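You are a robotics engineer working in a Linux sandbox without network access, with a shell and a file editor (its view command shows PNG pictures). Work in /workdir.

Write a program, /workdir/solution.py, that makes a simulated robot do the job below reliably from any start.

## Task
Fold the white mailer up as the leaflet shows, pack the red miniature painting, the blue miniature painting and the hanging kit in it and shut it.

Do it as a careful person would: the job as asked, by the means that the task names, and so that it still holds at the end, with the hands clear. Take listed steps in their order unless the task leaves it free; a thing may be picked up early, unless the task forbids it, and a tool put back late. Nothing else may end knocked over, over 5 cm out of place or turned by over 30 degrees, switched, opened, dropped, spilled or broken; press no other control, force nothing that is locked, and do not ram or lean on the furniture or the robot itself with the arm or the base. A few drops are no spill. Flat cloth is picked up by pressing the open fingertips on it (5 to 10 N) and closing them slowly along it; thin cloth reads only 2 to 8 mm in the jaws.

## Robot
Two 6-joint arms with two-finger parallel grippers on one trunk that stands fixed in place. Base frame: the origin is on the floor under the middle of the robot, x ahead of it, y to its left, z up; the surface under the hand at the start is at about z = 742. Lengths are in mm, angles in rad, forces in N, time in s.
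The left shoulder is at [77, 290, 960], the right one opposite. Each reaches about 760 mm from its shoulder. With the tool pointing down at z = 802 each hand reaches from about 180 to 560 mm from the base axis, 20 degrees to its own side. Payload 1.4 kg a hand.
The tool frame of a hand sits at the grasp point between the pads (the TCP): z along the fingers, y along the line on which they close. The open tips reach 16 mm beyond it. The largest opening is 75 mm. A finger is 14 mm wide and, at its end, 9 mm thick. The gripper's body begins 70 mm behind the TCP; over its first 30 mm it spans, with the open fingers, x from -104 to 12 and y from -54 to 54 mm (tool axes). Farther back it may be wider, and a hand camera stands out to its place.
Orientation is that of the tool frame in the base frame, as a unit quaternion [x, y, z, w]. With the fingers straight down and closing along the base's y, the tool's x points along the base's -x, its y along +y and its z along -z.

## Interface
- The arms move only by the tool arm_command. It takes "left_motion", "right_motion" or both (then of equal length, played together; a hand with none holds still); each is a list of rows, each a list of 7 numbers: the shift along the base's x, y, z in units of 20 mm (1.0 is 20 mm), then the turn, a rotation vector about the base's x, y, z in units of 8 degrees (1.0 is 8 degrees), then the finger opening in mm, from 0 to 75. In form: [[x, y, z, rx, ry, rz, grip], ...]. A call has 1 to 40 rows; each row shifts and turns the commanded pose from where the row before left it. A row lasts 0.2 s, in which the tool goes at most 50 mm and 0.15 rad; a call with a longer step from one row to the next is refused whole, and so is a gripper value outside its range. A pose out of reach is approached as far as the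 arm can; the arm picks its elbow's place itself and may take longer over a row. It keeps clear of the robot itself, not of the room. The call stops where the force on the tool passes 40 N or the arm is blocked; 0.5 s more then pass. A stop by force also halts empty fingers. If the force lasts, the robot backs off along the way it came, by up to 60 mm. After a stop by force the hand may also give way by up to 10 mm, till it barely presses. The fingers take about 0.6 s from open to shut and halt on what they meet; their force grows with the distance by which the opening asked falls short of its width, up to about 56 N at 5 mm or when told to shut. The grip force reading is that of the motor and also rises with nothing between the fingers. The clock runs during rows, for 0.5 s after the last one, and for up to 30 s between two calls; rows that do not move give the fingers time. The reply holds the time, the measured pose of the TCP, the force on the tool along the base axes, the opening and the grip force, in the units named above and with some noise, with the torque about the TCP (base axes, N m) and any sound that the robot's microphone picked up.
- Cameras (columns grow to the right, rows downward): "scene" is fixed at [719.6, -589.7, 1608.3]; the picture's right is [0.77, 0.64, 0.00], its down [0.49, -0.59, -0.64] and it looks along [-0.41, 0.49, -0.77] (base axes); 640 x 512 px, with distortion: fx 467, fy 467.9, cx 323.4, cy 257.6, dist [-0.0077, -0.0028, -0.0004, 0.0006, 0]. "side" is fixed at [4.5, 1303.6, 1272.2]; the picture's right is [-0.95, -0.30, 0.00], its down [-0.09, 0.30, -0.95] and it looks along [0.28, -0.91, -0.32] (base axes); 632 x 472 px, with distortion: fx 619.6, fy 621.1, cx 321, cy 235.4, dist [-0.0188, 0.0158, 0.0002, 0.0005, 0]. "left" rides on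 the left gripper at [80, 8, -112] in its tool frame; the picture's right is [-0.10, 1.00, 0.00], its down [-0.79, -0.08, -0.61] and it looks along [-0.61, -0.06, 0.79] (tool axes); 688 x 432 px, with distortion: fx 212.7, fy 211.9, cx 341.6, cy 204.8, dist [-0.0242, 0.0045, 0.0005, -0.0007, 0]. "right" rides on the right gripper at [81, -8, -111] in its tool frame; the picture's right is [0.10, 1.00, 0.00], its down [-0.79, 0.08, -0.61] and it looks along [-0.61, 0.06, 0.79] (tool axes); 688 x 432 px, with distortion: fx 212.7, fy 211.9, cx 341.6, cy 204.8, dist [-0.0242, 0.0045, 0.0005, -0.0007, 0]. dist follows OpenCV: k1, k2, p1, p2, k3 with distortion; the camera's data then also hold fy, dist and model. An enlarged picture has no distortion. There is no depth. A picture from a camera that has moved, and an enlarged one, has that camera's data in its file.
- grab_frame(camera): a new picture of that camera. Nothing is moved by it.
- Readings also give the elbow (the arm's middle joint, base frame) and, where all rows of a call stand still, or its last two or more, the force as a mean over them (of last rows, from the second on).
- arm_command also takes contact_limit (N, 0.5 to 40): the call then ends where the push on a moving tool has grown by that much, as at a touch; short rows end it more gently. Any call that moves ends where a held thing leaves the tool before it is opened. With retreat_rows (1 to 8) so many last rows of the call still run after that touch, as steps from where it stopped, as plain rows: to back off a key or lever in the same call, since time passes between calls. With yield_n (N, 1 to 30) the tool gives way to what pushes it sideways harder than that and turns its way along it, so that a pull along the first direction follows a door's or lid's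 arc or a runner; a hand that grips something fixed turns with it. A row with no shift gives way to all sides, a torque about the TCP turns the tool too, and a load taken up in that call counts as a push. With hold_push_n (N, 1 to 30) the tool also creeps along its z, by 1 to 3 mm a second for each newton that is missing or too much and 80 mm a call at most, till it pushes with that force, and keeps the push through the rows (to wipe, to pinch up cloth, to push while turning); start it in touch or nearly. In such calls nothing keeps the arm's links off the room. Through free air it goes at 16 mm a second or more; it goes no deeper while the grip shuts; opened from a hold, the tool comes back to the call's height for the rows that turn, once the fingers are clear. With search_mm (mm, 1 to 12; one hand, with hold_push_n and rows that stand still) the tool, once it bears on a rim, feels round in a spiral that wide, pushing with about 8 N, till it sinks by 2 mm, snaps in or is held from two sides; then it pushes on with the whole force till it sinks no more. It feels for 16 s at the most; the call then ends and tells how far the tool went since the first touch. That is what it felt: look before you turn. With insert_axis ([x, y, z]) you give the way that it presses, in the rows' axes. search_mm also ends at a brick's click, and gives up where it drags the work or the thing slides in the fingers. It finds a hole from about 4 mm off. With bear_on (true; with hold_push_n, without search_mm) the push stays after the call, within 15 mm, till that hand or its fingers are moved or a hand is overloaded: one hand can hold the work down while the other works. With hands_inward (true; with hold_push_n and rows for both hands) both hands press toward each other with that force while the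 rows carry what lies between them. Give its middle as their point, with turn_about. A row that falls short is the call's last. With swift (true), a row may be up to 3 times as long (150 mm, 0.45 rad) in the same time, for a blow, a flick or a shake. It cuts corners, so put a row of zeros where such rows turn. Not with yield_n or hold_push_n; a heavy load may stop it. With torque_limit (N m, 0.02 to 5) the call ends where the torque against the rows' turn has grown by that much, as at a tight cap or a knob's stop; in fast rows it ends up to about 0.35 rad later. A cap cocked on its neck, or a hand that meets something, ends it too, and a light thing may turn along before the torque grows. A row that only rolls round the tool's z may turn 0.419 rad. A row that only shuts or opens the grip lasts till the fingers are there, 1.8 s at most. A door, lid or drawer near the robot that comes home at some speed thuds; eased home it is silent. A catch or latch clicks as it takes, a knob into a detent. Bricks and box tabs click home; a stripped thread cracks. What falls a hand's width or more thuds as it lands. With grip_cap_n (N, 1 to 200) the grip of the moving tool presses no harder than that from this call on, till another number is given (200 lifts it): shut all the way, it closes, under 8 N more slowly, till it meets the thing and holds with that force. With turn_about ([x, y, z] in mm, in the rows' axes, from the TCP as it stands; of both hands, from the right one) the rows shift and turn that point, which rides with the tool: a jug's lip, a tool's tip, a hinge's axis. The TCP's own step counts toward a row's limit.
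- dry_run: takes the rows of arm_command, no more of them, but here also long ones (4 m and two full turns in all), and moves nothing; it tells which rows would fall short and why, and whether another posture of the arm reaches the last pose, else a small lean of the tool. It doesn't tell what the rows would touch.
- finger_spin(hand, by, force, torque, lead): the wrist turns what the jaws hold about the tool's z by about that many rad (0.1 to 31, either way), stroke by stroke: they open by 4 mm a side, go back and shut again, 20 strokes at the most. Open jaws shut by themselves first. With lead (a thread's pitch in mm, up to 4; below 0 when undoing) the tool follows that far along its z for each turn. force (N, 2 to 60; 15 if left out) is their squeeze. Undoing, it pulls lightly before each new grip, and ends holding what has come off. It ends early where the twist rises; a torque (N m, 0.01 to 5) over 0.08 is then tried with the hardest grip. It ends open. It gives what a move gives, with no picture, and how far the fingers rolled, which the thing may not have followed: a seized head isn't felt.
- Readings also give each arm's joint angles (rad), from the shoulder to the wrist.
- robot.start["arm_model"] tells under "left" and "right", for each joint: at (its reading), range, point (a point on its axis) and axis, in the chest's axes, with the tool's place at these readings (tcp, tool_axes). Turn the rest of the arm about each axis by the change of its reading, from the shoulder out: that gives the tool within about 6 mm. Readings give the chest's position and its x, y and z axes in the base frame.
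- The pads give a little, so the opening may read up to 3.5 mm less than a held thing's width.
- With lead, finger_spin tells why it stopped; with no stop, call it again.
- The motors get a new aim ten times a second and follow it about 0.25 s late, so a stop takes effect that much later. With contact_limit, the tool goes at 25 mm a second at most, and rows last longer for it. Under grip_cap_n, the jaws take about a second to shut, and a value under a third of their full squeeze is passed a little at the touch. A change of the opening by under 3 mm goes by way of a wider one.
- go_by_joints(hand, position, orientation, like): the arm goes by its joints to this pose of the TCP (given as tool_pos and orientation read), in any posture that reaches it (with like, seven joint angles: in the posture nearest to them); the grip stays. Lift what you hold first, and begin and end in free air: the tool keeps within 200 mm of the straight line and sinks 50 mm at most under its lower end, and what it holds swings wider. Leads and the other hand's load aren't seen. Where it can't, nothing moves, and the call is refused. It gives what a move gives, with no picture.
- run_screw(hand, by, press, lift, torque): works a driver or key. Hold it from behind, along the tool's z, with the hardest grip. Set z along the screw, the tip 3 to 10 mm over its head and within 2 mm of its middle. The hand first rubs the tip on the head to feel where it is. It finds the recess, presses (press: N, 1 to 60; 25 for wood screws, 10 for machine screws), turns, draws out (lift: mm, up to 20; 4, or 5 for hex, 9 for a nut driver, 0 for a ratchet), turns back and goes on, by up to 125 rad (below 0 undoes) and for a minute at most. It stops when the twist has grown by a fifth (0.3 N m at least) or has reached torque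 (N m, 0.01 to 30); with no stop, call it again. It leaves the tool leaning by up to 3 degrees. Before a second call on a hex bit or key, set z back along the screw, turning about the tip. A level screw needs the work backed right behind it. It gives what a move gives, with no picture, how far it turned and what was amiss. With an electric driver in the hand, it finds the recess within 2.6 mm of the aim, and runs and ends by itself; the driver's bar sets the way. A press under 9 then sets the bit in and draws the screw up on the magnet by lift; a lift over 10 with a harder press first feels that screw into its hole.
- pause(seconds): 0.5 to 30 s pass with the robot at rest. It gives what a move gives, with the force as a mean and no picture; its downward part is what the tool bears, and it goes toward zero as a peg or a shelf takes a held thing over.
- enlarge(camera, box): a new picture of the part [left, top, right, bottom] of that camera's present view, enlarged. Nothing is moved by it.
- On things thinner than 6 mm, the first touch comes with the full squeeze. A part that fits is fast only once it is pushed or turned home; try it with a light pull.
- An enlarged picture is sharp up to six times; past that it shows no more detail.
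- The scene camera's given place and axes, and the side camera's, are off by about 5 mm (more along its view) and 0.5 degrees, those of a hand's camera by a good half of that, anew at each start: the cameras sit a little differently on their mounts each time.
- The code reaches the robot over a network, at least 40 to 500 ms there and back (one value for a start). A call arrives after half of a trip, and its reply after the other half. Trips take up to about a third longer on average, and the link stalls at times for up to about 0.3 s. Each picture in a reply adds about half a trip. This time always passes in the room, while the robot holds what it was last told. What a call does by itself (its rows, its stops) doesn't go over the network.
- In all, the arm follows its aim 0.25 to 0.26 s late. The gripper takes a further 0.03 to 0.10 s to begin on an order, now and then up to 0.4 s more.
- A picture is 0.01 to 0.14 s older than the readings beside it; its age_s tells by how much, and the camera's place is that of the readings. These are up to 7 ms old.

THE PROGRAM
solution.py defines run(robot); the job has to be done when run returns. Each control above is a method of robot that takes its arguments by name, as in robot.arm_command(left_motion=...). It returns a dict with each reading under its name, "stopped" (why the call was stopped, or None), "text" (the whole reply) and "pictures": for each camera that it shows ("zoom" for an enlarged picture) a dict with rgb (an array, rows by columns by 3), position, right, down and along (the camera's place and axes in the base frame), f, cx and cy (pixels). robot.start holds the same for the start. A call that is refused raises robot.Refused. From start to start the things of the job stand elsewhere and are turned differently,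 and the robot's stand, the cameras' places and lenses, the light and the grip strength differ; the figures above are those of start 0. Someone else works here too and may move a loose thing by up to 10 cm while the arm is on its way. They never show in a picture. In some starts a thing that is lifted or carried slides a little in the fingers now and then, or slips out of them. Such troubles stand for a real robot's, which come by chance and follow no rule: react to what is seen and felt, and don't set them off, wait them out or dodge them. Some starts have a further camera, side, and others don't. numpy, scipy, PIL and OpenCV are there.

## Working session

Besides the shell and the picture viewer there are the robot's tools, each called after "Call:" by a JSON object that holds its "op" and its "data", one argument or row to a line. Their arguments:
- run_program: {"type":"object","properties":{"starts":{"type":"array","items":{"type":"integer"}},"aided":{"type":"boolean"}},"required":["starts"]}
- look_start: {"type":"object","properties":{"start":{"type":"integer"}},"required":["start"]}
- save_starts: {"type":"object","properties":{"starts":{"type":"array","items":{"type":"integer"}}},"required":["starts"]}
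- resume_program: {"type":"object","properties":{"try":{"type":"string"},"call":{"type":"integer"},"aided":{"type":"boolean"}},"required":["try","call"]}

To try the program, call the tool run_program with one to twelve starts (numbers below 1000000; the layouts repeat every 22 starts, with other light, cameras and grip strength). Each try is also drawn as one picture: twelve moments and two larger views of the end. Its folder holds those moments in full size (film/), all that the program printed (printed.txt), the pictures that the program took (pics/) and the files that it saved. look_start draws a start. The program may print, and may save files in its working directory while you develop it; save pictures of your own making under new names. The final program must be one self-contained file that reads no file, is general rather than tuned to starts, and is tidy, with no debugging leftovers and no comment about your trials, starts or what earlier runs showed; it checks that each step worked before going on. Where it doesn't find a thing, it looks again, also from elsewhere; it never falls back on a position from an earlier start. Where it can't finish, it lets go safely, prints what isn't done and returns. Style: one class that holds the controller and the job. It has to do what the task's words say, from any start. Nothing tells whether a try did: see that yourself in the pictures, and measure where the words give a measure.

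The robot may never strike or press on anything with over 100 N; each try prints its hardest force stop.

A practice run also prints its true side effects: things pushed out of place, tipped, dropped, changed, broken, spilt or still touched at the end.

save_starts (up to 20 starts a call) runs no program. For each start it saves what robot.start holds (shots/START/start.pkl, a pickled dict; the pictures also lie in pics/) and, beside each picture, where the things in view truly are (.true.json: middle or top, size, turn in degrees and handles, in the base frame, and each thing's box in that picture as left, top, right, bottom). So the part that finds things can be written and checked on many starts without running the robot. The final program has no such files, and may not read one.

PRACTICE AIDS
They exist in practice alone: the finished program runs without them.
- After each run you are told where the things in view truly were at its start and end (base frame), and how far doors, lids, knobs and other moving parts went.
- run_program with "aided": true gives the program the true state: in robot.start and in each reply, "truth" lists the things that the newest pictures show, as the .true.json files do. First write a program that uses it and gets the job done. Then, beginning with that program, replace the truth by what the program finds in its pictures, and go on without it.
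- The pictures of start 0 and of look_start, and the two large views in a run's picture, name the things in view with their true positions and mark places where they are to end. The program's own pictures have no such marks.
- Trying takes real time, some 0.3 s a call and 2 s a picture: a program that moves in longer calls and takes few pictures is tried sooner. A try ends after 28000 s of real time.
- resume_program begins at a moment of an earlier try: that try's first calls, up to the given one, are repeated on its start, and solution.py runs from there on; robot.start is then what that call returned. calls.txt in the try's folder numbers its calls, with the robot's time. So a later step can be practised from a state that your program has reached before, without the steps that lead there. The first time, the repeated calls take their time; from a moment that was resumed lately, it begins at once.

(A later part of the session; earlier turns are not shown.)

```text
truly, parts that move: white mailer tuck flap turns from 90 (shut) to 0 (open) degrees: -0 at the start, -2.7 to 114.2 on the way, 83.9 at the end; white mailer left lid wing turns from 90 (shut) to 0 (open) degrees: 0 at the start, -0.3 to 172 on the way, 102.7 at the end; white mailer lid turns from 90 (shut) to 0 (open) degrees: -0 at the start, -8.5 to 95.3 on the way, 95.3 at the end; white mailer left wall top turns from 90 (shut) to 0 (open) degrees: 0 at the start, 0 to 99.2 on the way, 92.7 at the end; white mailer left inner wall turns from 90 (shut) to 0 (open) degrees: 0 at the start, -0.1 to 105.6 on the way, 86.7 at the end; white mailer left outer wall turns from 90 (shut) to 0 (open) degrees: -0 at the start, -0 to 90.5 on the way, 89.6 at the end; white mailer left back ear turns from 90 (shut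) to 0 (open) degrees: 0 at the start, -52 to 170.7 on the way, 89.5 at the end; white mailer left front ear turns from 90 (shut) to 0 (open) degrees: -0 at the start, -31.5 to 172 on the way, 89.5 at the end
The mailer is folded, packed and shut.

start 224: the program ran to its end; ended at 14 s after 11 calls; force stops 0; side effects: none; picture: runs/121_start224/film.png
truly, at the start (base frame, mm): white mailer middle [469.0, -7.0, 744.0], turned -89.0 degrees; red miniature painting middle [316.0, 238.0, 750.0], turned -133.0 degrees; white mailer inside top [473.0, -7.0, 745.0], turned -89.0 degrees; blue miniature painting middle [259.0, 93.0, 750.0], turned 147.0 degrees; hanging kit middle [468.0, -373.0, 750.0], turned 128.0 degrees; white mailer left front ear middle [376.0, 107.0, 744.0], turned to 0.5 degrees (shut 90.0, open 0.0); white mailer front wall middle [376.0, -9.0, 744.0], turned to 0.1 degrees (shut 90.0, open 0.0); white mailer left outer wall middle [467.0, 123.0, 743.0], turned to -0.0 degrees (shut 90.0, open 0.0); white mailer left wall top middle [466.0, 163.0, 743.0], turned to 0.4 degrees (shut 90.0, open 0.0); white mailer right front ear middle [379.0, -124.0, 744.0], turned to 0.4 degrees (shut 90.0, open 0.0); white mailer left inner wall middle [466.0, 202.0, 744.0], turned to 0.4 degrees (shut 90.0, open 0.0); white mailer right outer wall middle [471.0, -137.0, 744.0], turned to -0.1 degrees (shut 90.0, open 0.0); white mailer right wall top middle [471.0, -177.0, 743.0], turned to -0.1 degrees (shut 90.0, open 0.0); white mailer left back ear middle [559.0, 109.0, 744.0], turned to 0.2 degrees (shut 90.0, open 0.0); white mailer right inner wall middle [472.0, -216.0, 743.0], turned to -0.0 degrees (shut 90.0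, open 0.0); white mailer back wall middle [562.0, -6.0, 744.0], turned to 0.5 degrees (shut 90.0, open 0.0)
truly, at the end (base frame, mm): white mailer middle [482.0, -8.0, 744.0], turned -84.0 degrees; red miniature painting middle [316.0, 238.0, 750.0], turned -133.0 degrees; white mailer inside top [486.0, -8.0, 745.0], turned -84.0 degrees; blue miniature painting middle [259.0, 93.0, 750.0], turned 147.0 degrees; hanging kit middle [468.0, -373.0, 750.0], turned 128.0 degrees; white mailer left inner wall middle [459.0, 200.0, 745.0], turned to 0.5 degrees (shut 90.0, open 0.0); white mailer left wall top middle [463.0, 161.0, 744.0], turned to 0.5 degrees (shut 90.0, open 0.0); white mailer right front ear middle [403.0, -133.0, 744.0], turned to 0.3 degrees (shut 90.0, open 0.0); white mailer right inner wall middle [505.0, -216.0, 744.0], turned to 0.1 degrees (shut 90.0, open 0.0); white mailer left front ear middle [378.0, 96.0, 744.0], turned to 0.3 degrees (shut 90.0, open 0.0); white mailer left outer wall middle [468.0, 121.0, 744.0], turned to 0.1 degrees (shut 90.0, open 0.0); white mailer right wall top middle [501.0, -177.0, 744.0], turned to -0.0 degrees (shut 90.0, open 0.0); white mailer right outer wall middle [496.0, -137.0, 744.0], turned to 0.0 degrees (shut 90.0, open 0.0); white mailer left back ear middle [560.0, 116.0, 744.0], turned to 0.3 degrees (shut 90.0, open 0.0); white mailer front wall middle [390.0, -18.0, 744.0], turned to 0.0 degrees (shut 90.0, open 0.0); white mailer right back ear middle [586.0, -113.0, 744.0], turned to -0.5 degrees (shut 90.0, open 0.0)
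truly, parts that move: white mailer left front ear turns from 90 (shut) to 0 (open) degrees: 0.5 at the start, 0.3 to 0.5 on the way, 0.3 at the end; white mailer front wall turns from 90 (shut) to 0 (open) degrees: 0.1 at the start, 0 to 0.1 on the way, 0 at the end; white mailer left outer wall turns from 90 (shut) to 0 (open) degrees: -0 at the start, -0 to 0.4 on the way, 0.1 at the end; white mailer left wall top turns from 90 (shut) to 0 (open) degrees: 0.4 at the start, 0.4 to 0.5 on the way, 0.5 at the end; white mailer right front ear turns from 90 (shut) to 0 (open) degrees: 0.4 at the start, -0.5 to 0.4 on the way, 0.3 at the end; white mailer left inner wall turns from 90 (shut) to 0 (open) degrees: 0.4 at the start, 0.4 to 0.5 on the way, 0.5 at the end; white mailer right outer wall turns from 90 (shut) to 0 (open) degrees: -0.1 at the start, -0.2 to 0.4 on the way, 0 at the end; white mailer right wall top turns from 90 (shut) to 0 (open) degrees: -0.1 at the start, -0.1 to -0 on the way, -0 at the end
Stopped: the mailer is stuck in the leaflet's stand. Not done: finding the things, lifting the front wall, standing the front and back walls up, folding the side walls, packing, folding the wings and the flap, shutting the lid.

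start 225: the program ran to its end; ended at 1250 s after 502 calls; force stops 0; side effects: none; picture: runs/121_start225/film.png
truly, at the start (base frame, mm): white mailer middle [412.0, -175.0, 743.0], turned -17.0 degrees; red miniature painting middle [326.0, 268.0, 750.0], turned -19.0 degrees; white mailer inside top [413.0, -171.0, 745.0], turned -17.0 degrees; blue miniature painting middle [497.0, 276.0, 750.0], turned 48.0 degrees; hanging kit middle [364.0, -471.0, 750.0], turned 35.0 degrees; white mailer left lid wing middle [362.0, 33.0, 743.0], turned to 0.0 degrees (shut 90.0, open 0.0); white mailer left front ear middle [275.0, -229.0, 743.0], turned to -0.0 degrees (shut 90.0, open 0.0); white mailer left back ear middle [329.0, -54.0, 743.0], turned to 0.0 degrees (shut 90.0, open 0.0); white mailer front wall middle [385.0, -264.0, 743.0], turned to 0.0 degrees (shut 90.0, open 0.0); white mailer left outer wall middle [288.0, -137.0, 743.0], turned to -0.0 degrees (shut 90.0, open 0.0); white mailer left wall top middle [250.0, -125.0, 743.0], turned to -0.0 degrees (shut 90.0, open 0.0); white mailer left inner wall middle [212.0, -113.0, 743.0], turned to -0.0 degrees (shut 90.0, open 0.0); white mailer lid middle [466.0, 1.0, 743.0], turned to -0.0 degrees (shut 90.0, open 0.0); white mailer back wall middle [440.0, -86.0, 743.0], turned to -0.0 degrees (shut 90.0, open 0.0); white mailer tuck flap middle [492.0, 85.0, 743.0], turned to -0.0 degrees (shut 90.0, open 0.0); white mailer right front ear middle [495.0, -296.0, 743.0], turned to -0.0 degrees (shut 90.0, open 0.0)
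truly, at the end (base frame, mm): white mailer middle [342.0, -13.0, 743.0], turned -94.0 degrees; red miniature painting middle [352.0, -12.0, 753.0], turned -93.0 degrees; white mailer inside top [346.0, -13.0, 745.0], turned -94.0 degrees; blue miniature painting middle [352.0, -9.0, 769.0], turned -94.0 degrees; hanging kit middle [355.0, -16.0, 785.0], turned -94.0 degrees; white mailer right wall top middle [337.0, -103.0, 817.0], turned to 84.9 degrees (shut 90.0, open 0.0); white mailer left wall top middle [348.0, 77.0, 816.0], turned to 91.5 degrees (shut 90.0, open 0.0); white mailer right outer wall middle [337.0, -106.0, 780.0], turned to 89.6 degrees (shut 90.0, open 0.0); white mailer right back ear middle [370.0, -105.0, 780.0], turned to 89.5 degrees (shut 90.0, open 0.0); white mailer left outer wall middle [348.0, 80.0, 780.0], turned to 89.6 degrees (shut 90.0, open 0.0); white mailer right inner wall middle [337.0, -99.0, 781.0], turned to 94.5 degrees (shut 90.0, open 0.0); white mailer right lid wing middle [344.0, -90.0, 788.0], turned to 101.6 degrees (shut 90.0, open 0.0); white mailer left back ear middle [381.0, 75.0, 780.0], turned to 89.5 degrees (shut 90.0, open 0.0); white mailer right front ear middle [304.0, -101.0, 780.0], turned to 89.5 degrees (shut 90.0, open 0.0); white mailer left inner wall middle [348.0, 73.0, 780.0], turned to 88.0 degrees (shut 90.0, open 0.0); white mailer left front ear middle [315.0, 79.0, 780.0], turned to 89.5 degrees (shut 90.0, open 0.0)
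truly, parts that move: white mailer left lid wing turns from 90 (shut) to 0 (open) degrees: 0 at the start, 0 to 172 on the way, 101 at the end; white mailer left front ear turns from 90 (shut) to 0 (open) degrees: -0 at the start, -70.8 to 172 on the way, 89.5 at the end; white mailer left back ear turns from 90 (shut) to 0 (open) degrees: 0 at the start, -34.9 to 170.8 on the way, 89.5 at the end; white mailer front wall turns from 90 (shut) to 0 (open) degrees: 0 at the start, 0 to 160.4 on the way, 87.1 at the end; white mailer left outer wall turns from 90 (shut) to 0 (open) degrees: -0 at the start, -0 to 90.5 on the way, 89.6 at the end; white mailer left wall top turns from 90 (shut) to 0 (open) degrees: -0 at the start, -0.1 to 99.4 on the way, 91.5 at the end; white mailer left inner wall turns from 90 (shut) to 0 (open) degrees: -0 at the start, -0.1 to 110.9 on the way, 88 at the end; white mailer lid turns from 90 (shut) to 0 (open) degrees: -0 at the start, -3.6 to 95.1 on the way, 95 at the end
The mailer is folded, packed and shut.

start 226: the program ran to its end; ended at 1046 s after 483 calls; force stops 0; side effects: none; picture: runs/121_start226/film.png
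truly, at the start (base frame, mm): white mailer middle [425.0, -86.0, 743.0], turned -87.0 degrees; red miniature painting middle [455.0, 335.0, 750.0], turned 65.0 degrees; white mailer inside top [429.0, -86.0, 745.0], turned -87.0 degrees; blue miniature painting middle [335.0, 282.0, 750.0], turned -1.0 degrees; hanging kit middle [248.0, -191.0, 750.0], turned 111.0 degrees; white mailer front wall middle [332.0, -91.0, 743.0], turned to 0.0 degrees (shut 90.0, open 0.0); white mailer right front ear middle [340.0, -206.0, 743.0], turned to -0.0 degrees (shut 90.0, open 0.0); white mailer left front ear middle [327.0, 24.0, 743.0], turned to -0.0 degrees (shut 90.0, open 0.0); white mailer right outer wall middle [432.0, -216.0, 743.0], turned to -0.0 degrees (shut 90.0, open 0.0); white mailer right wall top middle [434.0, -256.0, 743.0], turned to 0.0 degrees (shut 90.0, open 0.0); white mailer left outer wall middle [417.0, 44.0, 743.0], turned to -0.0 degrees (shut 90.0, open 0.0); white mailer back wall middle [518.0, -81.0, 743.0], turned to -0.0 degrees (shut 90.0, open 0.0); white mailer right inner wall middle [437.0, -295.0, 743.0], turned to 0.0 degrees (shut 90.0, open 0.0); white mailer left wall top middle [415.0, 84.0, 743.0], turned to 0.0 degrees (shut 90.0, open 0.0); white mailer right back ear middle [523.0, -196.0, 743.0], turned to 0.0 degrees (shut 90.0, open 0.0); white mailer left inner wall middle [413.0, 123.0, 743.0], turned to 0.0 degrees (shut 90.0, open 0.0)
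truly, at the end (base frame, mm): white mailer middle [352.0, 5.0, 743.0], turned -92.0 degrees; red miniature painting middle [362.0, 11.0, 753.0], turned -90.0 degrees; white mailer inside top [356.0, 5.0, 745.0], turned -92.0 degrees; blue miniature painting middle [363.0, 13.0, 769.0], turned -89.0 degrees; white mailer left wall top middle [355.0, 95.0, 817.0], turned to 85.8 degrees (shut 90.0, open 0.0); white mailer right wall top middle [349.0, -85.0, 817.0], turned to 81.4 degrees (shut 90.0, open 0.0); white mailer left outer wall middle [355.0, 99.0, 780.0], turned to 89.6 degrees (shut 90.0, open 0.0); white mailer left inner wall middle [355.0, 91.0, 781.0], turned to 93.6 degrees (shut 90.0, open 0.0); white mailer left front ear middle [322.0, 96.0, 780.0], turned to 89.5 degrees (shut 90.0, open 0.0); white mailer left back ear middle [387.0, 94.0, 780.0], turned to 89.5 degrees (shut 90.0, open 0.0); white mailer left lid wing middle [361.0, 82.0, 788.0], turned to 100.7 degrees (shut 90.0, open 0.0); white mailer right outer wall middle [349.0, -88.0, 780.0], turned to 89.7 degrees (shut 90.0, open 0.0); white mailer right back ear middle [382.0, -86.0, 780.0], turned to 89.5 degrees (shut 90.0, open 0.0); white mailer right inner wall middle [350.0, -81.0, 782.0], turned to 98.0 degrees (shut 90.0, open 0.0); white mailer right lid wing middle [356.0, -72.0, 787.0], turned to 100.4 degrees (shut 90.0, open 0.0); white mailer right front ear middle [317.0, -84.0, 780.0], turned to 89.5 degrees (shut 90.0, open 0.0)
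truly, parts that move: white mailer front wall turns from 90 (shut) to 0 (open) degrees: 0 at the start, 0 to 149.9 on the way, 87.3 at the end; white mailer right front ear turns from 90 (shut) to 0 (open) degrees: -0 at the start, -33.9 to 172 on the way, 89.5 at the end; white mailer left front ear turns from 90 (shut) to 0 (open) degrees: -0 at the start, -33.9 to 172 on the way, 89.5 at the end; white mailer right outer wall turns from 90 (shut) to 0 (open) degrees: -0 at the start, -0 to 90.4 on the way, 89.7 at the end; white mailer right wall top turns from 90 (shut) to 0 (open) degrees: 0 at the start, 0 to 99.4 on the way, 81.4 at the end; white mailer left outer wall turns from 90 (shut) to 0 (open) degrees: -0 at the start, -0 to 90.4 on the way, 89.6 at the end; white mailer back wall turns from 90 (shut) to 0 (open) degrees: -0 at the start, -0 to 153.6 on the way, 87.5 at the end; white mailer right inner wall turns from 90 (shut) to 0 (open) degrees: 0 at the start, 0 to 109.4 on the way, 98 at the end
The mailer is folded, packed and shut.

start 227: the program ran to its end; ended at 1090 s after 493 calls; force stops 0; side effects: none; picture: runs/121_start227/film.png
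truly, at the start (base frame, mm): white mailer middle [417.0, -31.0, 743.0], turned -146.0 degrees; red miniature painting middle [297.0, 403.0, 750.0], turned -43.0 degrees; white mailer inside top [420.0, -35.0, 745.0], turned -146.0 degrees; blue miniature painting middle [377.0, 242.0, 750.0], turned 18.0 degrees; hanging kit middle [242.0, -261.0, 750.0], turned 58.0 degrees; white mailer right outer wall middle [310.0, -105.0, 743.0], turned to -0.0 degrees (shut 90.0, open 0.0); white mailer right wall top middle [277.0, -127.0, 743.0], turned to 0.0 degrees (shut 90.0, open 0.0); white mailer right inner wall middle [245.0, -149.0, 743.0], turned to 0.0 degrees (shut 90.0, open 0.0); white mailer right front ear middle [271.0, -21.0, 743.0], turned to -0.0 degrees (shut 90.0, open 0.0); white mailer right back ear middle [374.0, -172.0, 743.0], turned to 0.0 degrees (shut 90.0, open 0.0); white mailer left front ear middle [461.0, 109.0, 743.0], turned to -0.0 degrees (shut 90.0, open 0.0); white mailer front wall middle [365.0, 45.0, 743.0], turned to 0.0 degrees (shut 90.0, open 0.0); white mailer back wall middle [470.0, -108.0, 743.0], turned to -0.0 degrees (shut 90.0, open 0.0); white mailer right lid wing middle [431.0, -245.0, 743.0], turned to 0.0 degrees (shut 90.0, open 0.0); white mailer left outer wall middle [525.0, 42.0, 743.0], turned to -0.0 degrees (shut 90.0, open 0.0); white mailer lid middle [522.0, -183.0, 743.0], turned to -0.0 degrees (shut 90.0, open 0.0)
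truly, at the end (base frame, mm): white mailer middle [346.0, 0.0, 743.0], turned -91.0 degrees; red miniature painting middle [357.0, 2.0, 753.0], turned -89.0 degrees; white mailer inside top [350.0, 0.0, 745.0], turned -91.0 degrees; blue miniature painting middle [355.0, 5.0, 769.0], turned -88.0 degrees; white mailer left wall top middle [347.0, 90.0, 816.0], turned to 91.3 degrees (shut 90.0, open 0.0); white mailer right wall top middle [345.0, -91.0, 817.0], turned to 87.8 degrees (shut 90.0, open 0.0); white mailer left outer wall middle [347.0, 93.0, 780.0], turned to 89.6 degrees (shut 90.0, open 0.0); white mailer left back ear middle [380.0, 89.0, 780.0], turned to 89.5 degrees (shut 90.0, open 0.0); white mailer left inner wall middle [347.0, 86.0, 780.0], turned to 88.1 degrees (shut 90.0, open 0.0); white mailer left lid wing middle [354.0, 77.0, 787.0], turned to 100.6 degrees (shut 90.0, open 0.0); white mailer left front ear middle [313.0, 90.0, 780.0], turned to 89.5 degrees (shut 90.0, open 0.0); white mailer right outer wall middle [345.0, -94.0, 780.0], turned to 89.6 degrees (shut 90.0, open 0.0); white mailer right back ear middle [378.0, -91.0, 780.0], turned to 89.5 degrees (shut 90.0, open 0.0); white mailer right inner wall middle [345.0, -87.0, 781.0], turned to 91.6 degrees (shut 90.0, open 0.0); white mailer right front ear middle [311.0, -90.0, 780.0], turned to 89.5 degrees (shut 90.0, open 0.0); white mailer right lid wing middle [352.0, -77.0, 787.0], turned to 100.7 degrees (shut 90.0, open 0.0)
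truly, parts that move: white mailer right outer wall turns from 90 (shut) to 0 (open) degrees: -0 at the start, -0 to 90.5 on the way, 89.6 at the end; white mailer right wall top turns from 90 (shut) to 0 (open) degrees: 0 at the start, 0 to 99.2 on the way, 87.8 at the end; white mailer right inner wall turns from 90 (shut) to 0 (open) degrees: 0 at the start, -0.1 to 100.1 on the way, 91.6 at the end; white mailer right front ear turns from 90 (shut) to 0 (open) degrees: -0 at the start, -71.4 to 172 on the way, 89.5 at the end; white mailer right back ear turns from 90 (shut) to 0 (open) degrees: 0 at the start, -42.2 to 172 on the way, 89.5 at the end; white mailer left front ear turns from 90 (shut) to 0 (open) degrees: -0 at the start, -71.4 to 172 on the way, 89.5 at the end; white mailer front wall turns from 90 (shut) to 0 (open) degrees: 0 at the start, 0 to 160.5 on the way, 86.6 at the end; white mailer back wall turns from 90 (shut) to 0 (open) degrees: -0 at the start, -0 to 151.6 on the way, 86.9 at the end
The mailer is folded, packed and shut.

start 228: the program ran to its end; ended at 1033 s after 481 calls; force stops 1, the hardest at 40 N; side effects: none; picture: runs/121_start228/film.png
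truly, at the start (base frame, mm): white mailer middle [463.0, 11.0, 743.0], turned -139.0 degrees; red miniature painting middle [361.0, 188.0, 750.0], turned -156.0 degrees; white mailer inside top [466.0, 8.0, 745.0], turned -139.0 degrees; blue miniature painting middle [414.0, 344.0, 750.0], turned 168.0 degrees; hanging kit middle [412.0, -268.0, 750.0], turned -175.0 degrees; white mailer right wall top middle [336.0, -101.0, 743.0], turned to 0.0 degrees (shut 90.0, open 0.0); white mailer right outer wall middle [365.0, -75.0, 743.0], turned to -0.0 degrees (shut 90.0, open 0.0); white mailer right inner wall middle [306.0, -127.0, 743.0], turned to 0.0 degrees (shut 90.0, open 0.0); white mailer right front ear middle [316.0, 4.0, 743.0], turned to -0.0 degrees (shut 90.0, open 0.0); white mailer right back ear middle [437.0, -134.0, 743.0], turned to 0.0 degrees (shut 90.0, open 0.0); white mailer front wall middle [402.0, 81.0, 743.0], turned to 0.0 degrees (shut 90.0, open 0.0); white mailer back wall middle [525.0, -59.0, 743.0], turned to -0.0 degrees (shut 90.0, open 0.0); white mailer left front ear middle [489.0, 156.0, 743.0], turned to -0.0 degrees (shut 90.0, open 0.0); white mailer right lid wing middle [503.0, -199.0, 743.0], turned to 0.0 degrees (shut 90.0, open 0.0); white mailer lid middle [585.0, -128.0, 743.0], turned to -0.0 degrees (shut 90.0, open 0.0); white mailer left outer wall middle [561.0, 97.0, 743.0], turned to -0.0 degrees (shut 90.0, open 0.0)
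truly, at the end (base frame, mm): white mailer middle [337.0, 5.0, 743.0], turned -91.0 degrees; red miniature painting middle [346.0, 7.0, 753.0], turned 91.0 degrees; blue miniature painting middle [348.0, 7.0, 769.0], turned 91.0 degrees; hanging kit middle [346.0, -1.0, 785.0], turned -91.0 degrees; white mailer left wall top middle [338.0, 95.0, 816.0], turned to 92.3 degrees (shut 90.0, open 0.0); white mailer right wall top middle [336.0, -86.0, 817.0], turned to 85.3 degrees (shut 90.0, open 0.0); white mailer left outer wall middle [338.0, 98.0, 780.0], turned to 89.6 degrees (shut 90.0, open 0.0); white mailer left back ear middle [370.0, 94.0, 779.0], turned to 89.5 degrees (shut 90.0, open 0.0); white mailer left lid wing middle [342.0, 82.0, 790.0], turned to 100.5 degrees (shut 90.0, open 0.0); white mailer left inner wall middle [338.0, 91.0, 780.0], turned to 87.1 degrees (shut 90.0, open 0.0); white mailer right outer wall middle [336.0, -89.0, 780.0], turned to 89.6 degrees (shut 90.0, open 0.0); white mailer left front ear middle [305.0, 95.0, 780.0], turned to 89.5 degrees (shut 90.0, open 0.0); white mailer right back ear middle [368.0, -86.0, 779.0], turned to 89.5 degrees (shut 90.0, open 0.0); white mailer right inner wall middle [336.0, -82.0, 781.0], turned to 94.1 degrees (shut 90.0, open 0.0); white mailer right lid wing middle [340.0, -72.0, 790.0], turned to 100.8 degrees (shut 90.0, open 0.0); white mailer right front ear middle [303.0, -85.0, 780.0], turned to 89.5 degrees (shut 90.0, open 0.0)
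truly, parts that move: white mailer right wall top turns from 90 (shut) to 0 (open) degrees: 0 at the start, 0 to 99.3 on the way, 85.3 at the end; white mailer right outer wall turns from 90 (shut) to 0 (open) degrees: -0 at the start, -0 to 90.4 on the way, 89.6 at the end; white mailer right inner wall turns from 90 (shut) to 0 (open) degrees: 0 at the start, 0 to 110 on the way, 94.1 at the end; white mailer right front ear turns from 90 (shut) to 0 (open) degrees: -0 at the start, -32 to 172 on the way, 89.5 at the end; white mailer right back ear turns from 90 (shut) to 0 (open) degrees: 0 at the start, -46.7 to 172 on the way, 89.5 at the end; white mailer front wall turns from 90 (shut) to 0 (open) degrees: 0 at the start, 0 to 149.4 on the way, 87 at the end; white mailer back wall turns from 90 (shut) to 0 (open) degrees: -0 at the start, -0 to 152.8 on the way, 88.5 at the end; white mailer left front ear turns from 90 (shut) to 0 (open) degrees: -0 at the start, -32 to 172 on the way, 89.5 at the end
The mailer is folded, packed and shut.

start 229: the program ran to its end; ended at 1160 s after 522 calls; force stops 0; side effects: none; picture: runs/121_start229/film.png
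truly, at the start (base frame, mm): white mailer middle [394.0, -39.0, 743.0], turned -98.0 degrees; red miniature painting middle [301.0, 309.0, 750.0], turned -129.0 degrees; white mailer inside top [398.0, -40.0, 745.0], turned -98.0 degrees; blue miniature painting middle [515.0, 248.0, 750.0], turned 117.0 degrees; hanging kit middle [322.0, -480.0, 750.0], turned 164.0 degrees; white mailer left front ear middle [320.0, 88.0, 743.0], turned to -0.0 degrees (shut 90.0, open 0.0); white mailer left outer wall middle [413.0, 90.0, 743.0], turned to -0.0 degrees (shut 90.0, open 0.0); white mailer left wall top middle [418.0, 129.0, 743.0], turned to 0.0 degrees (shut 90.0, open 0.0); white mailer left inner wall middle [424.0, 168.0, 743.0], turned to 0.0 degrees (shut 90.0, open 0.0); white mailer front wall middle [303.0, -26.0, 743.0], turned to 0.0 degrees (shut 90.0, open 0.0); white mailer right front ear middle [288.0, -140.0, 743.0], turned to -0.0 degrees (shut 90.0, open 0.0); white mailer left back ear middle [501.0, 62.0, 743.0], turned to 0.0 degrees (shut 90.0, open 0.0); white mailer right outer wall middle [376.0, -168.0, 743.0], turned to -0.0 degrees (shut 90.0, open 0.0); white mailer right wall top middle [371.0, -207.0, 743.0], turned to 0.0 degrees (shut 90.0, open 0.0); white mailer right inner wall middle [365.0, -246.0, 743.0], turned to 0.0 degrees (shut 90.0, open 0.0); white mailer back wall middle [487.0, -52.0, 743.0], turned to -0.0 degrees (shut 90.0, open 0.0)
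truly, at the end (base frame, mm): white mailer middle [348.0, 10.0, 743.0], turned -88.0 degrees; red miniature painting middle [356.0, 15.0, 753.0], turned 92.0 degrees; white mailer inside top [352.0, 10.0, 745.0], turned -88.0 degrees; blue miniature painting middle [358.0, 16.0, 769.0], turned 94.0 degrees; hanging kit middle [361.0, 7.0, 785.0], turned -88.0 degrees; white mailer left wall top middle [345.0, 100.0, 817.0], turned to 88.6 degrees (shut 90.0, open 0.0); white mailer right wall top middle [350.0, -80.0, 816.0], turned to 90.4 degrees (shut 90.0, open 0.0); white mailer left outer wall middle [345.0, 103.0, 780.0], turned to 89.6 degrees (shut 90.0, open 0.0); white mailer left back ear middle [378.0, 101.0, 779.0], turned to 89.5 degrees (shut 90.0, open 0.0); white mailer left inner wall middle [345.0, 96.0, 781.0], turned to 90.9 degrees (shut 90.0, open 0.0); white mailer left lid wing middle [351.0, 87.0, 788.0], turned to 100.7 degrees (shut 90.0, open 0.0); white mailer left front ear middle [312.0, 99.0, 780.0], turned to 89.5 degrees (shut 90.0, open 0.0); white mailer right outer wall middle [350.0, -84.0, 780.0], turned to 89.6 degrees (shut 90.0, open 0.0); white mailer right back ear middle [383.0, -79.0, 779.0], turned to 89.5 degrees (shut 90.0, open 0.0); white mailer right inner wall middle [350.0, -76.0, 781.0], turned to 89.0 degrees (shut 90.0, open 0.0); white mailer right front ear middle [317.0, -81.0, 780.0], turned to 89.5 degrees (shut 90.0, open 0.0)
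truly, parts that move: white mailer left front ear turns from 90 (shut) to 0 (open) degrees: -0 at the start, -29.5 to 172 on the way, 89.5 at the end; white mailer left outer wall turns from 90 (shut) to 0 (open) degrees: -0 at the start, -0 to 90.4 on the way, 89.6 at the end; white mailer left wall top turns from 90 (shut) to 0 (open) degrees: 0 at the start, 0 to 99.7 on the way, 88.6 at the end; white mailer left inner wall turns from 90 (shut) to 0 (open) degrees: 0 at the start, 0 to 110.4 on the way, 90.9 at the end; white mailer front wall turns from 90 (shut) to 0 (open) degrees: 0 at the start, 0 to 148.9 on the way, 87.2 at the end; white mailer right front ear turns from 90 (shut) to 0 (open) degrees: -0 at the start, -29.5 to 172 on the way, 89.5 at the end; white mailer left back ear turns from 90 (shut) to 0 (open) degrees: 0 at the start, -38.4 to 164.9 on the way, 89.5 at the end; white mailer right outer wall turns from 90 (shut) to 0 (open) degrees: -0 at the start, -0 to 90.4 on the way, 89.6 at the end
The mailer is folded, packed and shut.

start 230: the program ran to its end; ended at 1148 s after 500 calls; force stops 0; side effects: none; picture: runs/121_start230/film.png
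truly, at the start (base frame, mm): white mailer middle [415.0, 164.0, 743.0], turned -131.0 degrees; red miniature painting middle [348.0, 385.0, 750.0], turned -162.0 degrees; white mailer inside top [418.0, 161.0, 745.0], turned -131.0 degrees; blue miniature painting middle [232.0, 307.0, 750.0], turned -86.0 degrees; hanging kit middle [310.0, -131.0, 750.0], turned -118.0 degrees; white mailer right inner wall middle [280.0, 5.0, 743.0], turned to 0.0 degrees (shut 90.0, open 0.0); white mailer right wall top middle [305.0, 35.0, 743.0], turned to 0.0 degrees (shut 90.0, open 0.0); white mailer right outer wall middle [331.0, 65.0, 743.0], turned to -0.0 degrees (shut 90.0, open 0.0); white mailer left front ear middle [421.0, 311.0, 743.0], turned to -0.0 degrees (shut 90.0, open 0.0); white mailer front wall middle [345.0, 224.0, 743.0], turned to 0.0 degrees (shut 90.0, open 0.0); white mailer right front ear middle [271.0, 136.0, 743.0], turned to -0.0 degrees (shut 90.0, open 0.0); white mailer right back ear middle [410.0, 17.0, 743.0], turned to 0.0 degrees (shut 90.0, open 0.0); white mailer left outer wall middle [500.0, 263.0, 743.0], turned to -0.0 degrees (shut 90.0, open 0.0); white mailer left wall top middle [526.0, 293.0, 743.0], turned to 0.0 degrees (shut 90.0, open 0.0); white mailer right lid wing middle [484.0, -39.0, 743.0], turned to 0.0 degrees (shut 90.0, open 0.0); white mailer left inner wall middle [551.0, 323.0, 743.0], turned to 0.0 degrees (shut 90.0, open 0.0)
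truly, at the end (base frame, mm): white mailer middle [328.0, 9.0, 743.0], turned -91.0 degrees; red miniature painting middle [335.0, 13.0, 753.0], turned 91.0 degrees; white mailer inside top [332.0, 9.0, 745.0], turned -91.0 degrees; blue miniature painting middle [336.0, 12.0, 769.0], turned -89.0 degrees; hanging kit middle [337.0, 6.0, 785.0], turned -91.0 degrees; white mailer left wall top middle [329.0, 100.0, 816.0], turned to 92.4 degrees (shut 90.0, open 0.0); white mailer right wall top middle [327.0, -81.0, 816.0], turned to 92.0 degrees (shut 90.0, open 0.0); white mailer left outer wall middle [329.0, 103.0, 780.0], turned to 89.6 degrees (shut 90.0, open 0.0); white mailer right outer wall middle [327.0, -84.0, 780.0], turned to 89.6 degrees (shut 90.0, open 0.0); white mailer right back ear middle [359.0, -81.0, 780.0], turned to 89.5 degrees (shut 90.0, open 0.0); white mailer left back ear middle [362.0, 99.0, 780.0], turned to 89.5 degrees (shut 90.0, open 0.0); white mailer left inner wall middle [329.0, 96.0, 780.0], turned to 87.0 degrees (shut 90.0, open 0.0); white mailer left front ear middle [296.0, 100.0, 780.0], turned to 89.5 degrees (shut 90.0, open 0.0); white mailer right inner wall middle [327.0, -77.0, 780.0], turned to 87.4 degrees (shut 90.0, open 0.0); white mailer left lid wing middle [336.0, 86.0, 788.0], turned to 100.6 degrees (shut 90.0, open 0.0); white mailer right lid wing middle [333.0, -68.0, 787.0], turned to 100.7 degrees (shut 90.0, open 0.0)
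truly, parts that move: white mailer right inner wall turns from 90 (shut) to 0 (open) degrees: 0 at the start, -0.1 to 110 on the way, 87.4 at the end; white mailer right wall top turns from 90 (shut) to 0 (open) degrees: 0 at the start, -0.1 to 99.1 on the way, 92 at the end; white mailer right outer wall turns from 90 (shut) to 0 (open) degrees: -0 at the start, -0 to 90.5 on the way, 89.6 at the end; white mailer left front ear turns from 90 (shut) to 0 (open) degrees: -0 at the start, -55.2 to 172 on the way, 89.5 at the end; white mailer front wall turns from 90 (shut) to 0 (open) degrees: 0 at the start, 0 to 155.7 on the way, 86.6 at the end; white mailer right front ear turns from 90 (shut) to 0 (open) degrees: -0 at the start, -55.2 to 172 on the way, 89.5 at the end; white mailer right back ear turns from 90 (shut) to 0 (open) degrees: 0 at the start, -50.8 to 172 on the way, 89.5 at the end; white mailer left outer wall turns from 90 (shut) to 0 (open) degrees: -0 at the start, -0.1 to 90.5 on the way, 89.6 at the end
The mailer is folded, packed and shut.

start 231: the program ran to its end; ended at 1262 s after 492 calls; force stops 0; side effects: none; picture: runs/121_start231/film.png
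truly, at the start (base frame, mm): white mailer middle [418.0, 12.0, 743.0], turned -104.0 degrees; red miniature painting middle [507.0, 312.0, 750.0], turned -134.0 degrees; white mailer inside top [422.0, 11.0, 745.0], turned -104.0 degrees; blue miniature painting middle [572.0, 193.0, 750.0], turned -17.0 degrees; hanging kit middle [402.0, -290.0, 750.0], turned 174.0 degrees; white mailer right front ear middle [301.0, -78.0, 743.0], turned to -0.0 degrees (shut 90.0, open 0.0); white mailer right outer wall middle [387.0, -114.0, 743.0], turned to -0.0 degrees (shut 90.0, open 0.0); white mailer right wall top middle [377.0, -153.0, 743.0], turned to 0.0 degrees (shut 90.0, open 0.0); white mailer front wall middle [328.0, 34.0, 743.0], turned to 0.0 degrees (shut 90.0, open 0.0); white mailer right inner wall middle [368.0, -191.0, 743.0], turned to 0.0 degrees (shut 90.0, open 0.0); white mailer right back ear middle [479.0, -122.0, 743.0], turned to 0.0 degrees (shut 90.0, open 0.0); white mailer back wall middle [508.0, -10.0, 743.0], turned to -0.0 degrees (shut 90.0, open 0.0); white mailer left front ear middle [356.0, 146.0, 743.0], turned to -0.0 degrees (shut 90.0, open 0.0); white mailer left outer wall middle [449.0, 138.0, 743.0], turned to -0.0 degrees (shut 90.0, open 0.0); white mailer right lid wing middle [570.0, -138.0, 743.0], turned to 0.0 degrees (shut 90.0, open 0.0); white mailer left back ear middle [534.0, 102.0, 743.0], turned to 0.0 degrees (shut 90.0, open 0.0)
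truly, at the end (base frame, mm): white mailer middle [321.0, -6.0, 743.0], turned -88.0 degrees; red miniature painting middle [330.0, -1.0, 753.0], turned 92.0 degrees; white mailer inside top [325.0, -6.0, 745.0], turned -88.0 degrees; blue miniature painting middle [330.0, -3.0, 769.0], turned -89.0 degrees; hanging kit middle [327.0, -7.0, 785.0], turned -88.0 degrees; white mailer right wall top middle [324.0, -97.0, 817.0], turned to 85.6 degrees (shut 90.0, open 0.0); white mailer left wall top middle [317.0, 84.0, 817.0], turned to 81.4 degrees (shut 90.0, open 0.0); white mailer right outer wall middle [324.0, -100.0, 780.0], turned to 89.6 degrees (shut 90.0, open 0.0); white mailer right back ear middle [356.0, -95.0, 779.0], turned to 89.5 degrees (shut 90.0, open 0.0); white mailer right inner wall middle [324.0, -93.0, 781.0], turned to 93.8 degrees (shut 90.0, open 0.0); white mailer right lid wing middle [329.0, -83.0, 788.0], turned to 101.2 degrees (shut 90.0, open 0.0); white mailer right front ear middle [292.0, -98.0, 779.0], turned to 89.5 degrees (shut 90.0, open 0.0); white mailer left back ear middle [350.0, 85.0, 779.0], turned to 89.5 degrees (shut 90.0, open 0.0); white mailer left outer wall middle [317.0, 87.0, 780.0], turned to 89.7 degrees (shut 90.0, open 0.0); white mailer left inner wall middle [318.0, 80.0, 782.0], turned to 98.0 degrees (shut 90.0, open 0.0); white mailer left lid wing middle [323.0, 70.0, 788.0], turned to 102.0 degrees (shut 90.0, open 0.0)
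truly, parts that move: white mailer right front ear turns from 90 (shut) to 0 (open) degrees: -0 at the start, -36.3 to 172 on the way, 89.5 at the end; white mailer right outer wall turns from 90 (shut) to 0 (open) degrees: -0 at the start, -0.2 to 90.5 on the way, 89.6 at the end; white mailer right wall top turns from 90 (shut) to 0 (open) degrees: 0 at the start, -0.1 to 98.3 on the way, 85.6 at the end; white mailer front wall turns from 90 (shut) to 0 (open) degrees: 0 at the start, 0 to 150.5 on the way, 88 at the end; white mailer right inner wall turns from 90 (shut) to 0 (open) degrees: 0 at the start, -0.1 to 110.6 on the way, 93.8 at the end; white mailer right back ear turns from 90 (shut) to 0 (open) degrees: 0 at the start, -51.3 to 171.6 on the way, 89.5 at the end; white mailer back wall turns from 90 (shut) to 0 (open) degrees: -0 at the start, -0 to 154.1 on the way, 88.2 at the end; white mailer left front ear turns from 90 (shut) to 0 (open) degrees: -0 at the start, -36.3 to 172 on the way, 89.5 at the end
The mailer is folded, packed and shut.

start 238: the program ran to its end; ended at 1235 s after 522 calls; force stops 0; side effects: none; picture: runs/121_start238/film.png
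truly, at the start (base frame, mm): white mailer middle [415.0, 9.0, 744.0], turned -85.0 degrees; red miniature painting middle [258.0, 377.0, 750.0], turned 145.0 degrees; white mailer inside top [419.0, 9.0, 745.0], turned -85.0 degrees; blue miniature painting middle [290.0, 258.0, 750.0], turned 162.0 degrees; hanging kit middle [423.0, -422.0, 750.0], turned -80.0 degrees; white mailer left front ear middle [314.0, 115.0, 744.0], turned to 0.3 degrees (shut 90.0, open 0.0); white mailer left outer wall middle [404.0, 138.0, 744.0], turned to 0.0 degrees (shut 90.0, open 0.0); white mailer left wall top middle [400.0, 178.0, 744.0], turned to -0.0 degrees (shut 90.0, open 0.0); white mailer left inner wall middle [397.0, 217.0, 744.0], turned to 0.1 degrees (shut 90.0, open 0.0); white mailer front wall middle [323.0, 1.0, 744.0], turned to 0.1 degrees (shut 90.0, open 0.0); white mailer left back ear middle [496.0, 131.0, 744.0], turned to 0.4 degrees (shut 90.0, open 0.0); white mailer back wall middle [508.0, 17.0, 743.0], turned to 0.0 degrees (shut 90.0, open 0.0); white mailer right front ear middle [334.0, -114.0, 744.0], turned to 0.3 degrees (shut 90.0, open 0.0); white mailer left lid wing middle [589.0, 133.0, 747.0], turned to -0.9 degrees (shut 90.0, open 0.0); white mailer right outer wall middle [426.0, -121.0, 744.0], turned to -0.0 degrees (shut 90.0, open 0.0); white mailer lid middle [599.0, 25.0, 747.0], turned to 4.2 degrees (shut 90.0, open 0.0)
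truly, at the end (base frame, mm): white mailer middle [352.0, -3.0, 743.0], turned -93.0 degrees; red miniature painting middle [363.0, 5.0, 753.0], turned 90.0 degrees; white mailer inside top [356.0, -3.0, 745.0], turned -93.0 degrees; blue miniature painting middle [364.0, 4.0, 769.0], turned 87.0 degrees; hanging kit middle [364.0, -10.0, 785.0], turned 88.0 degrees; white mailer left wall top middle [357.0, 87.0, 816.0], turned to 91.8 degrees (shut 90.0, open 0.0); white mailer right wall top middle [347.0, -93.0, 816.0], turned to 90.5 degrees (shut 90.0, open 0.0); white mailer left outer wall middle [357.0, 90.0, 780.0], turned to 89.6 degrees (shut 90.0, open 0.0); white mailer left back ear middle [390.0, 85.0, 780.0], turned to 89.5 degrees (shut 90.0, open 0.0); white mailer left inner wall middle [357.0, 83.0, 780.0], turned to 87.7 degrees (shut 90.0, open 0.0); white mailer left front ear middle [324.0, 89.0, 780.0], turned to 89.5 degrees (shut 90.0, open 0.0); white mailer left lid wing middle [363.0, 74.0, 787.0], turned to 100.3 degrees (shut 90.0, open 0.0); white mailer right outer wall middle [347.0, -96.0, 780.0], turned to 89.6 degrees (shut 90.0, open 0.0); white mailer right back ear middle [380.0, -95.0, 780.0], turned to 89.5 degrees (shut 90.0, open 0.0); white mailer right inner wall middle [347.0, -89.0, 781.0], turned to 88.9 degrees (shut 90.0, open 0.0); white mailer right lid wing middle [355.0, -80.0, 787.0], turned to 100.7 degrees (shut 90.0, open 0.0)
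truly, parts that move: white mailer left front ear turns from 90 (shut) to 0 (open) degrees: 0.3 at the start, -42.2 to 172 on the way, 89.5 at the end; white mailer left outer wall turns from 90 (shut) to 0 (open) degrees: 0 at the start, 0 to 90.5 on the way, 89.6 at the end; white mailer left wall top turns from 90 (shut) to 0 (open) degrees: -0 at the start, -0.1 to 99.4 on the way, 91.8 at the end; white mailer left inner wall turns from 90 (shut) to 0 (open) degrees: 0.1 at the start, 0 to 105.5 on the way, 87.7 at the end; white mailer front wall turns from 90 (shut) to 0 (open) degrees: 0.1 at the start, -0 to 152 on the way, 87.1 at the end; white mailer left back ear turns from 90 (shut) to 0 (open) degrees: 0.4 at the start, -35.8 to 169.9 on the way, 89.5 at the end; white mailer back wall turns from 90 (shut) to 0 (open) degrees: 0 at the start, 0 to 150 on the way, 87.1 at the end; white mailer right front ear turns from 90 (shut) to 0 (open) degrees: 0.3 at the start, -42.2 to 172 on the way, 89.5 at the end
The mailer is folded, packed and shut.
```

View /workdir/runs/121_start226/film.png

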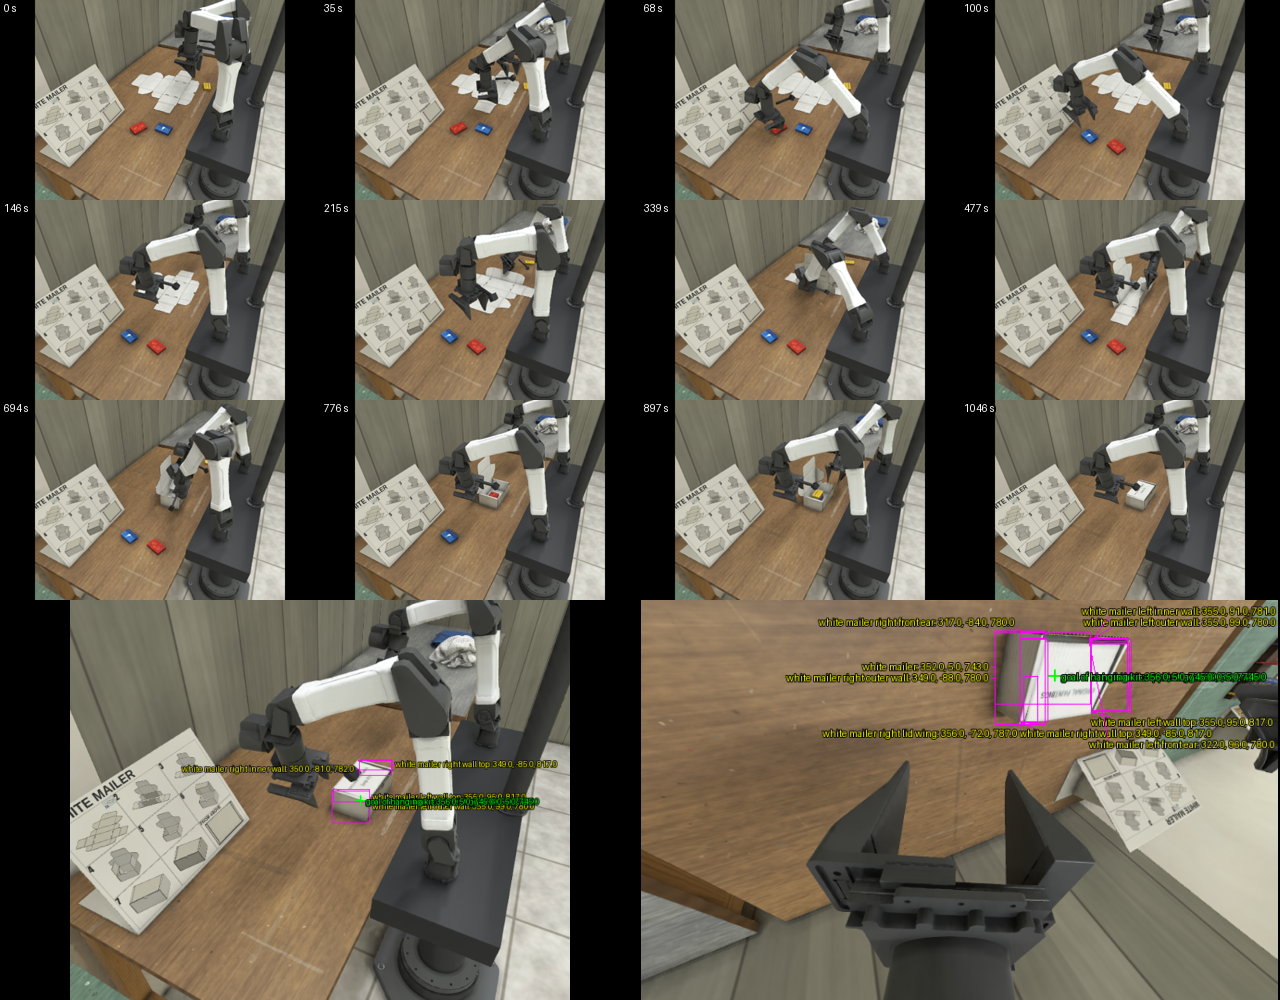

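View /workdir/runs/121_start227/film.png

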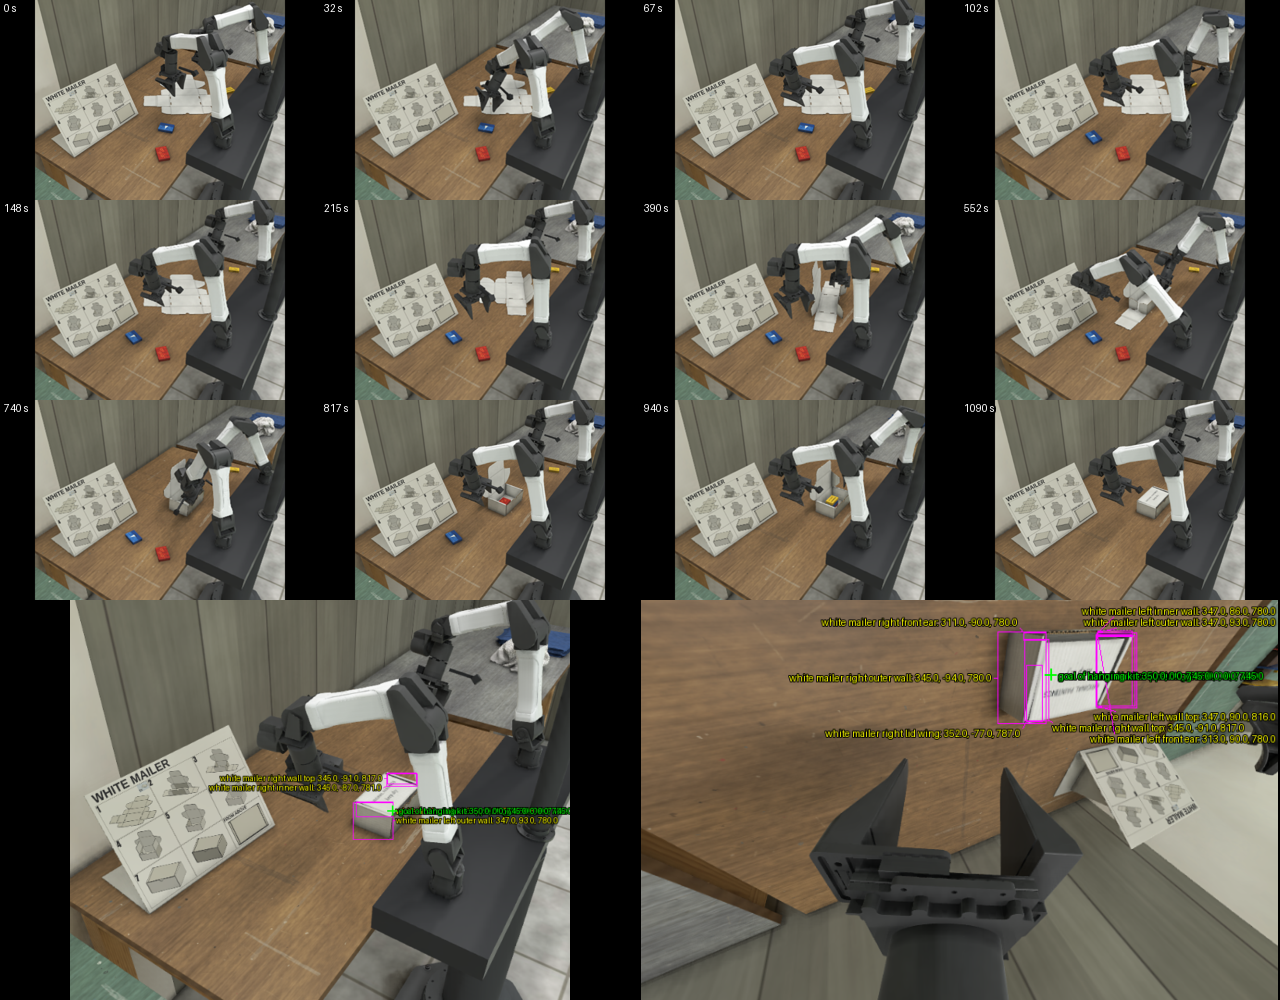

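View /workdir/runs/121_start238/film.png

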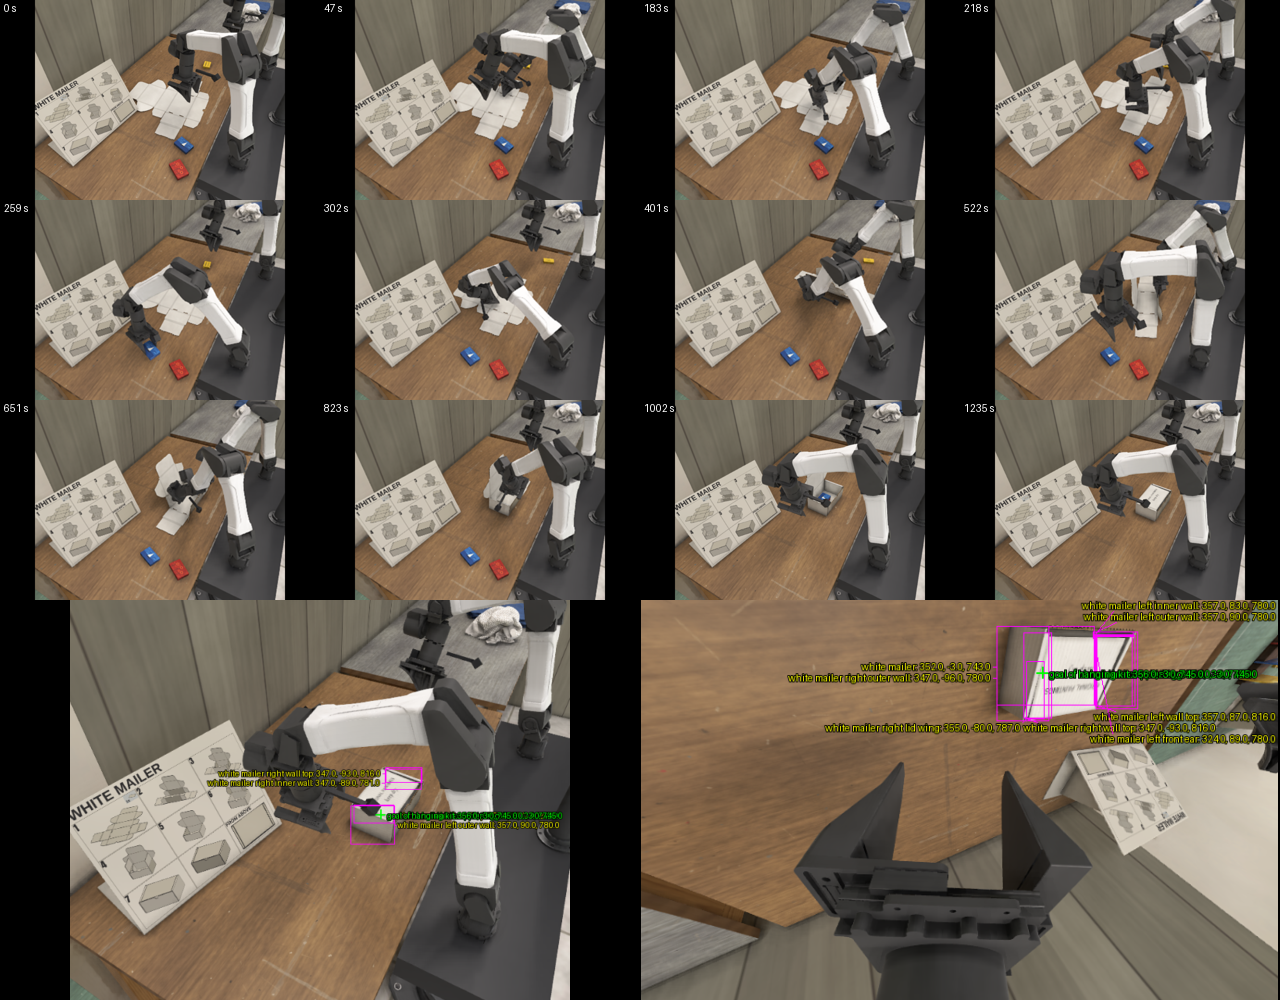

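```bash
cd /workdir; for s in 221 222 223 224 225 226 227 228 229 230 231 238; do echo "== $s"; cat runs/121_start$s/printed.txt | head -5; done; grep -n -i "force\|stop" runs/121_start228/calls.txt | head; ls runs/121_start226 runs/121_start226/film
```

```text
== 221
The mailer is folded, packed and shut.
== 222
The mailer is folded, packed and shut.
== 223
The mailer is folded, packed and shut.
== 224
Stopped: the mailer is stuck in the leaflet's stand. Not done: finding the things, lifting the front wall, standing the front and back walls up, folding the side walls, packing, folding the wings and the flap, shutting the lid.
== 225
The mailer is folded, packed and shut.
== 226
The mailer is folded, packed and shut.
== 227
The mailer is folded, packed and shut.
== 228
The mailer is folded, packed and shut.
== 229
The mailer is folded, packed and shut.
== 230
The mailer is folded, packed and shut.
== 231
The mailer is folded, packed and shut.
== 238
The mailer is folded, packed and shut.
runs/121_start226:
calls.txt
film
film.png
pics
printed.txt
solution.py

runs/121_start226/film:
00_0s.png
01_35s.png
02_68s.png
03_100s.png
04_146s.png
05_215s.png
06_339s.png
07_477s.png
08_694s.png
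09_776s.png
10_897s.png
11_1046s.png
```

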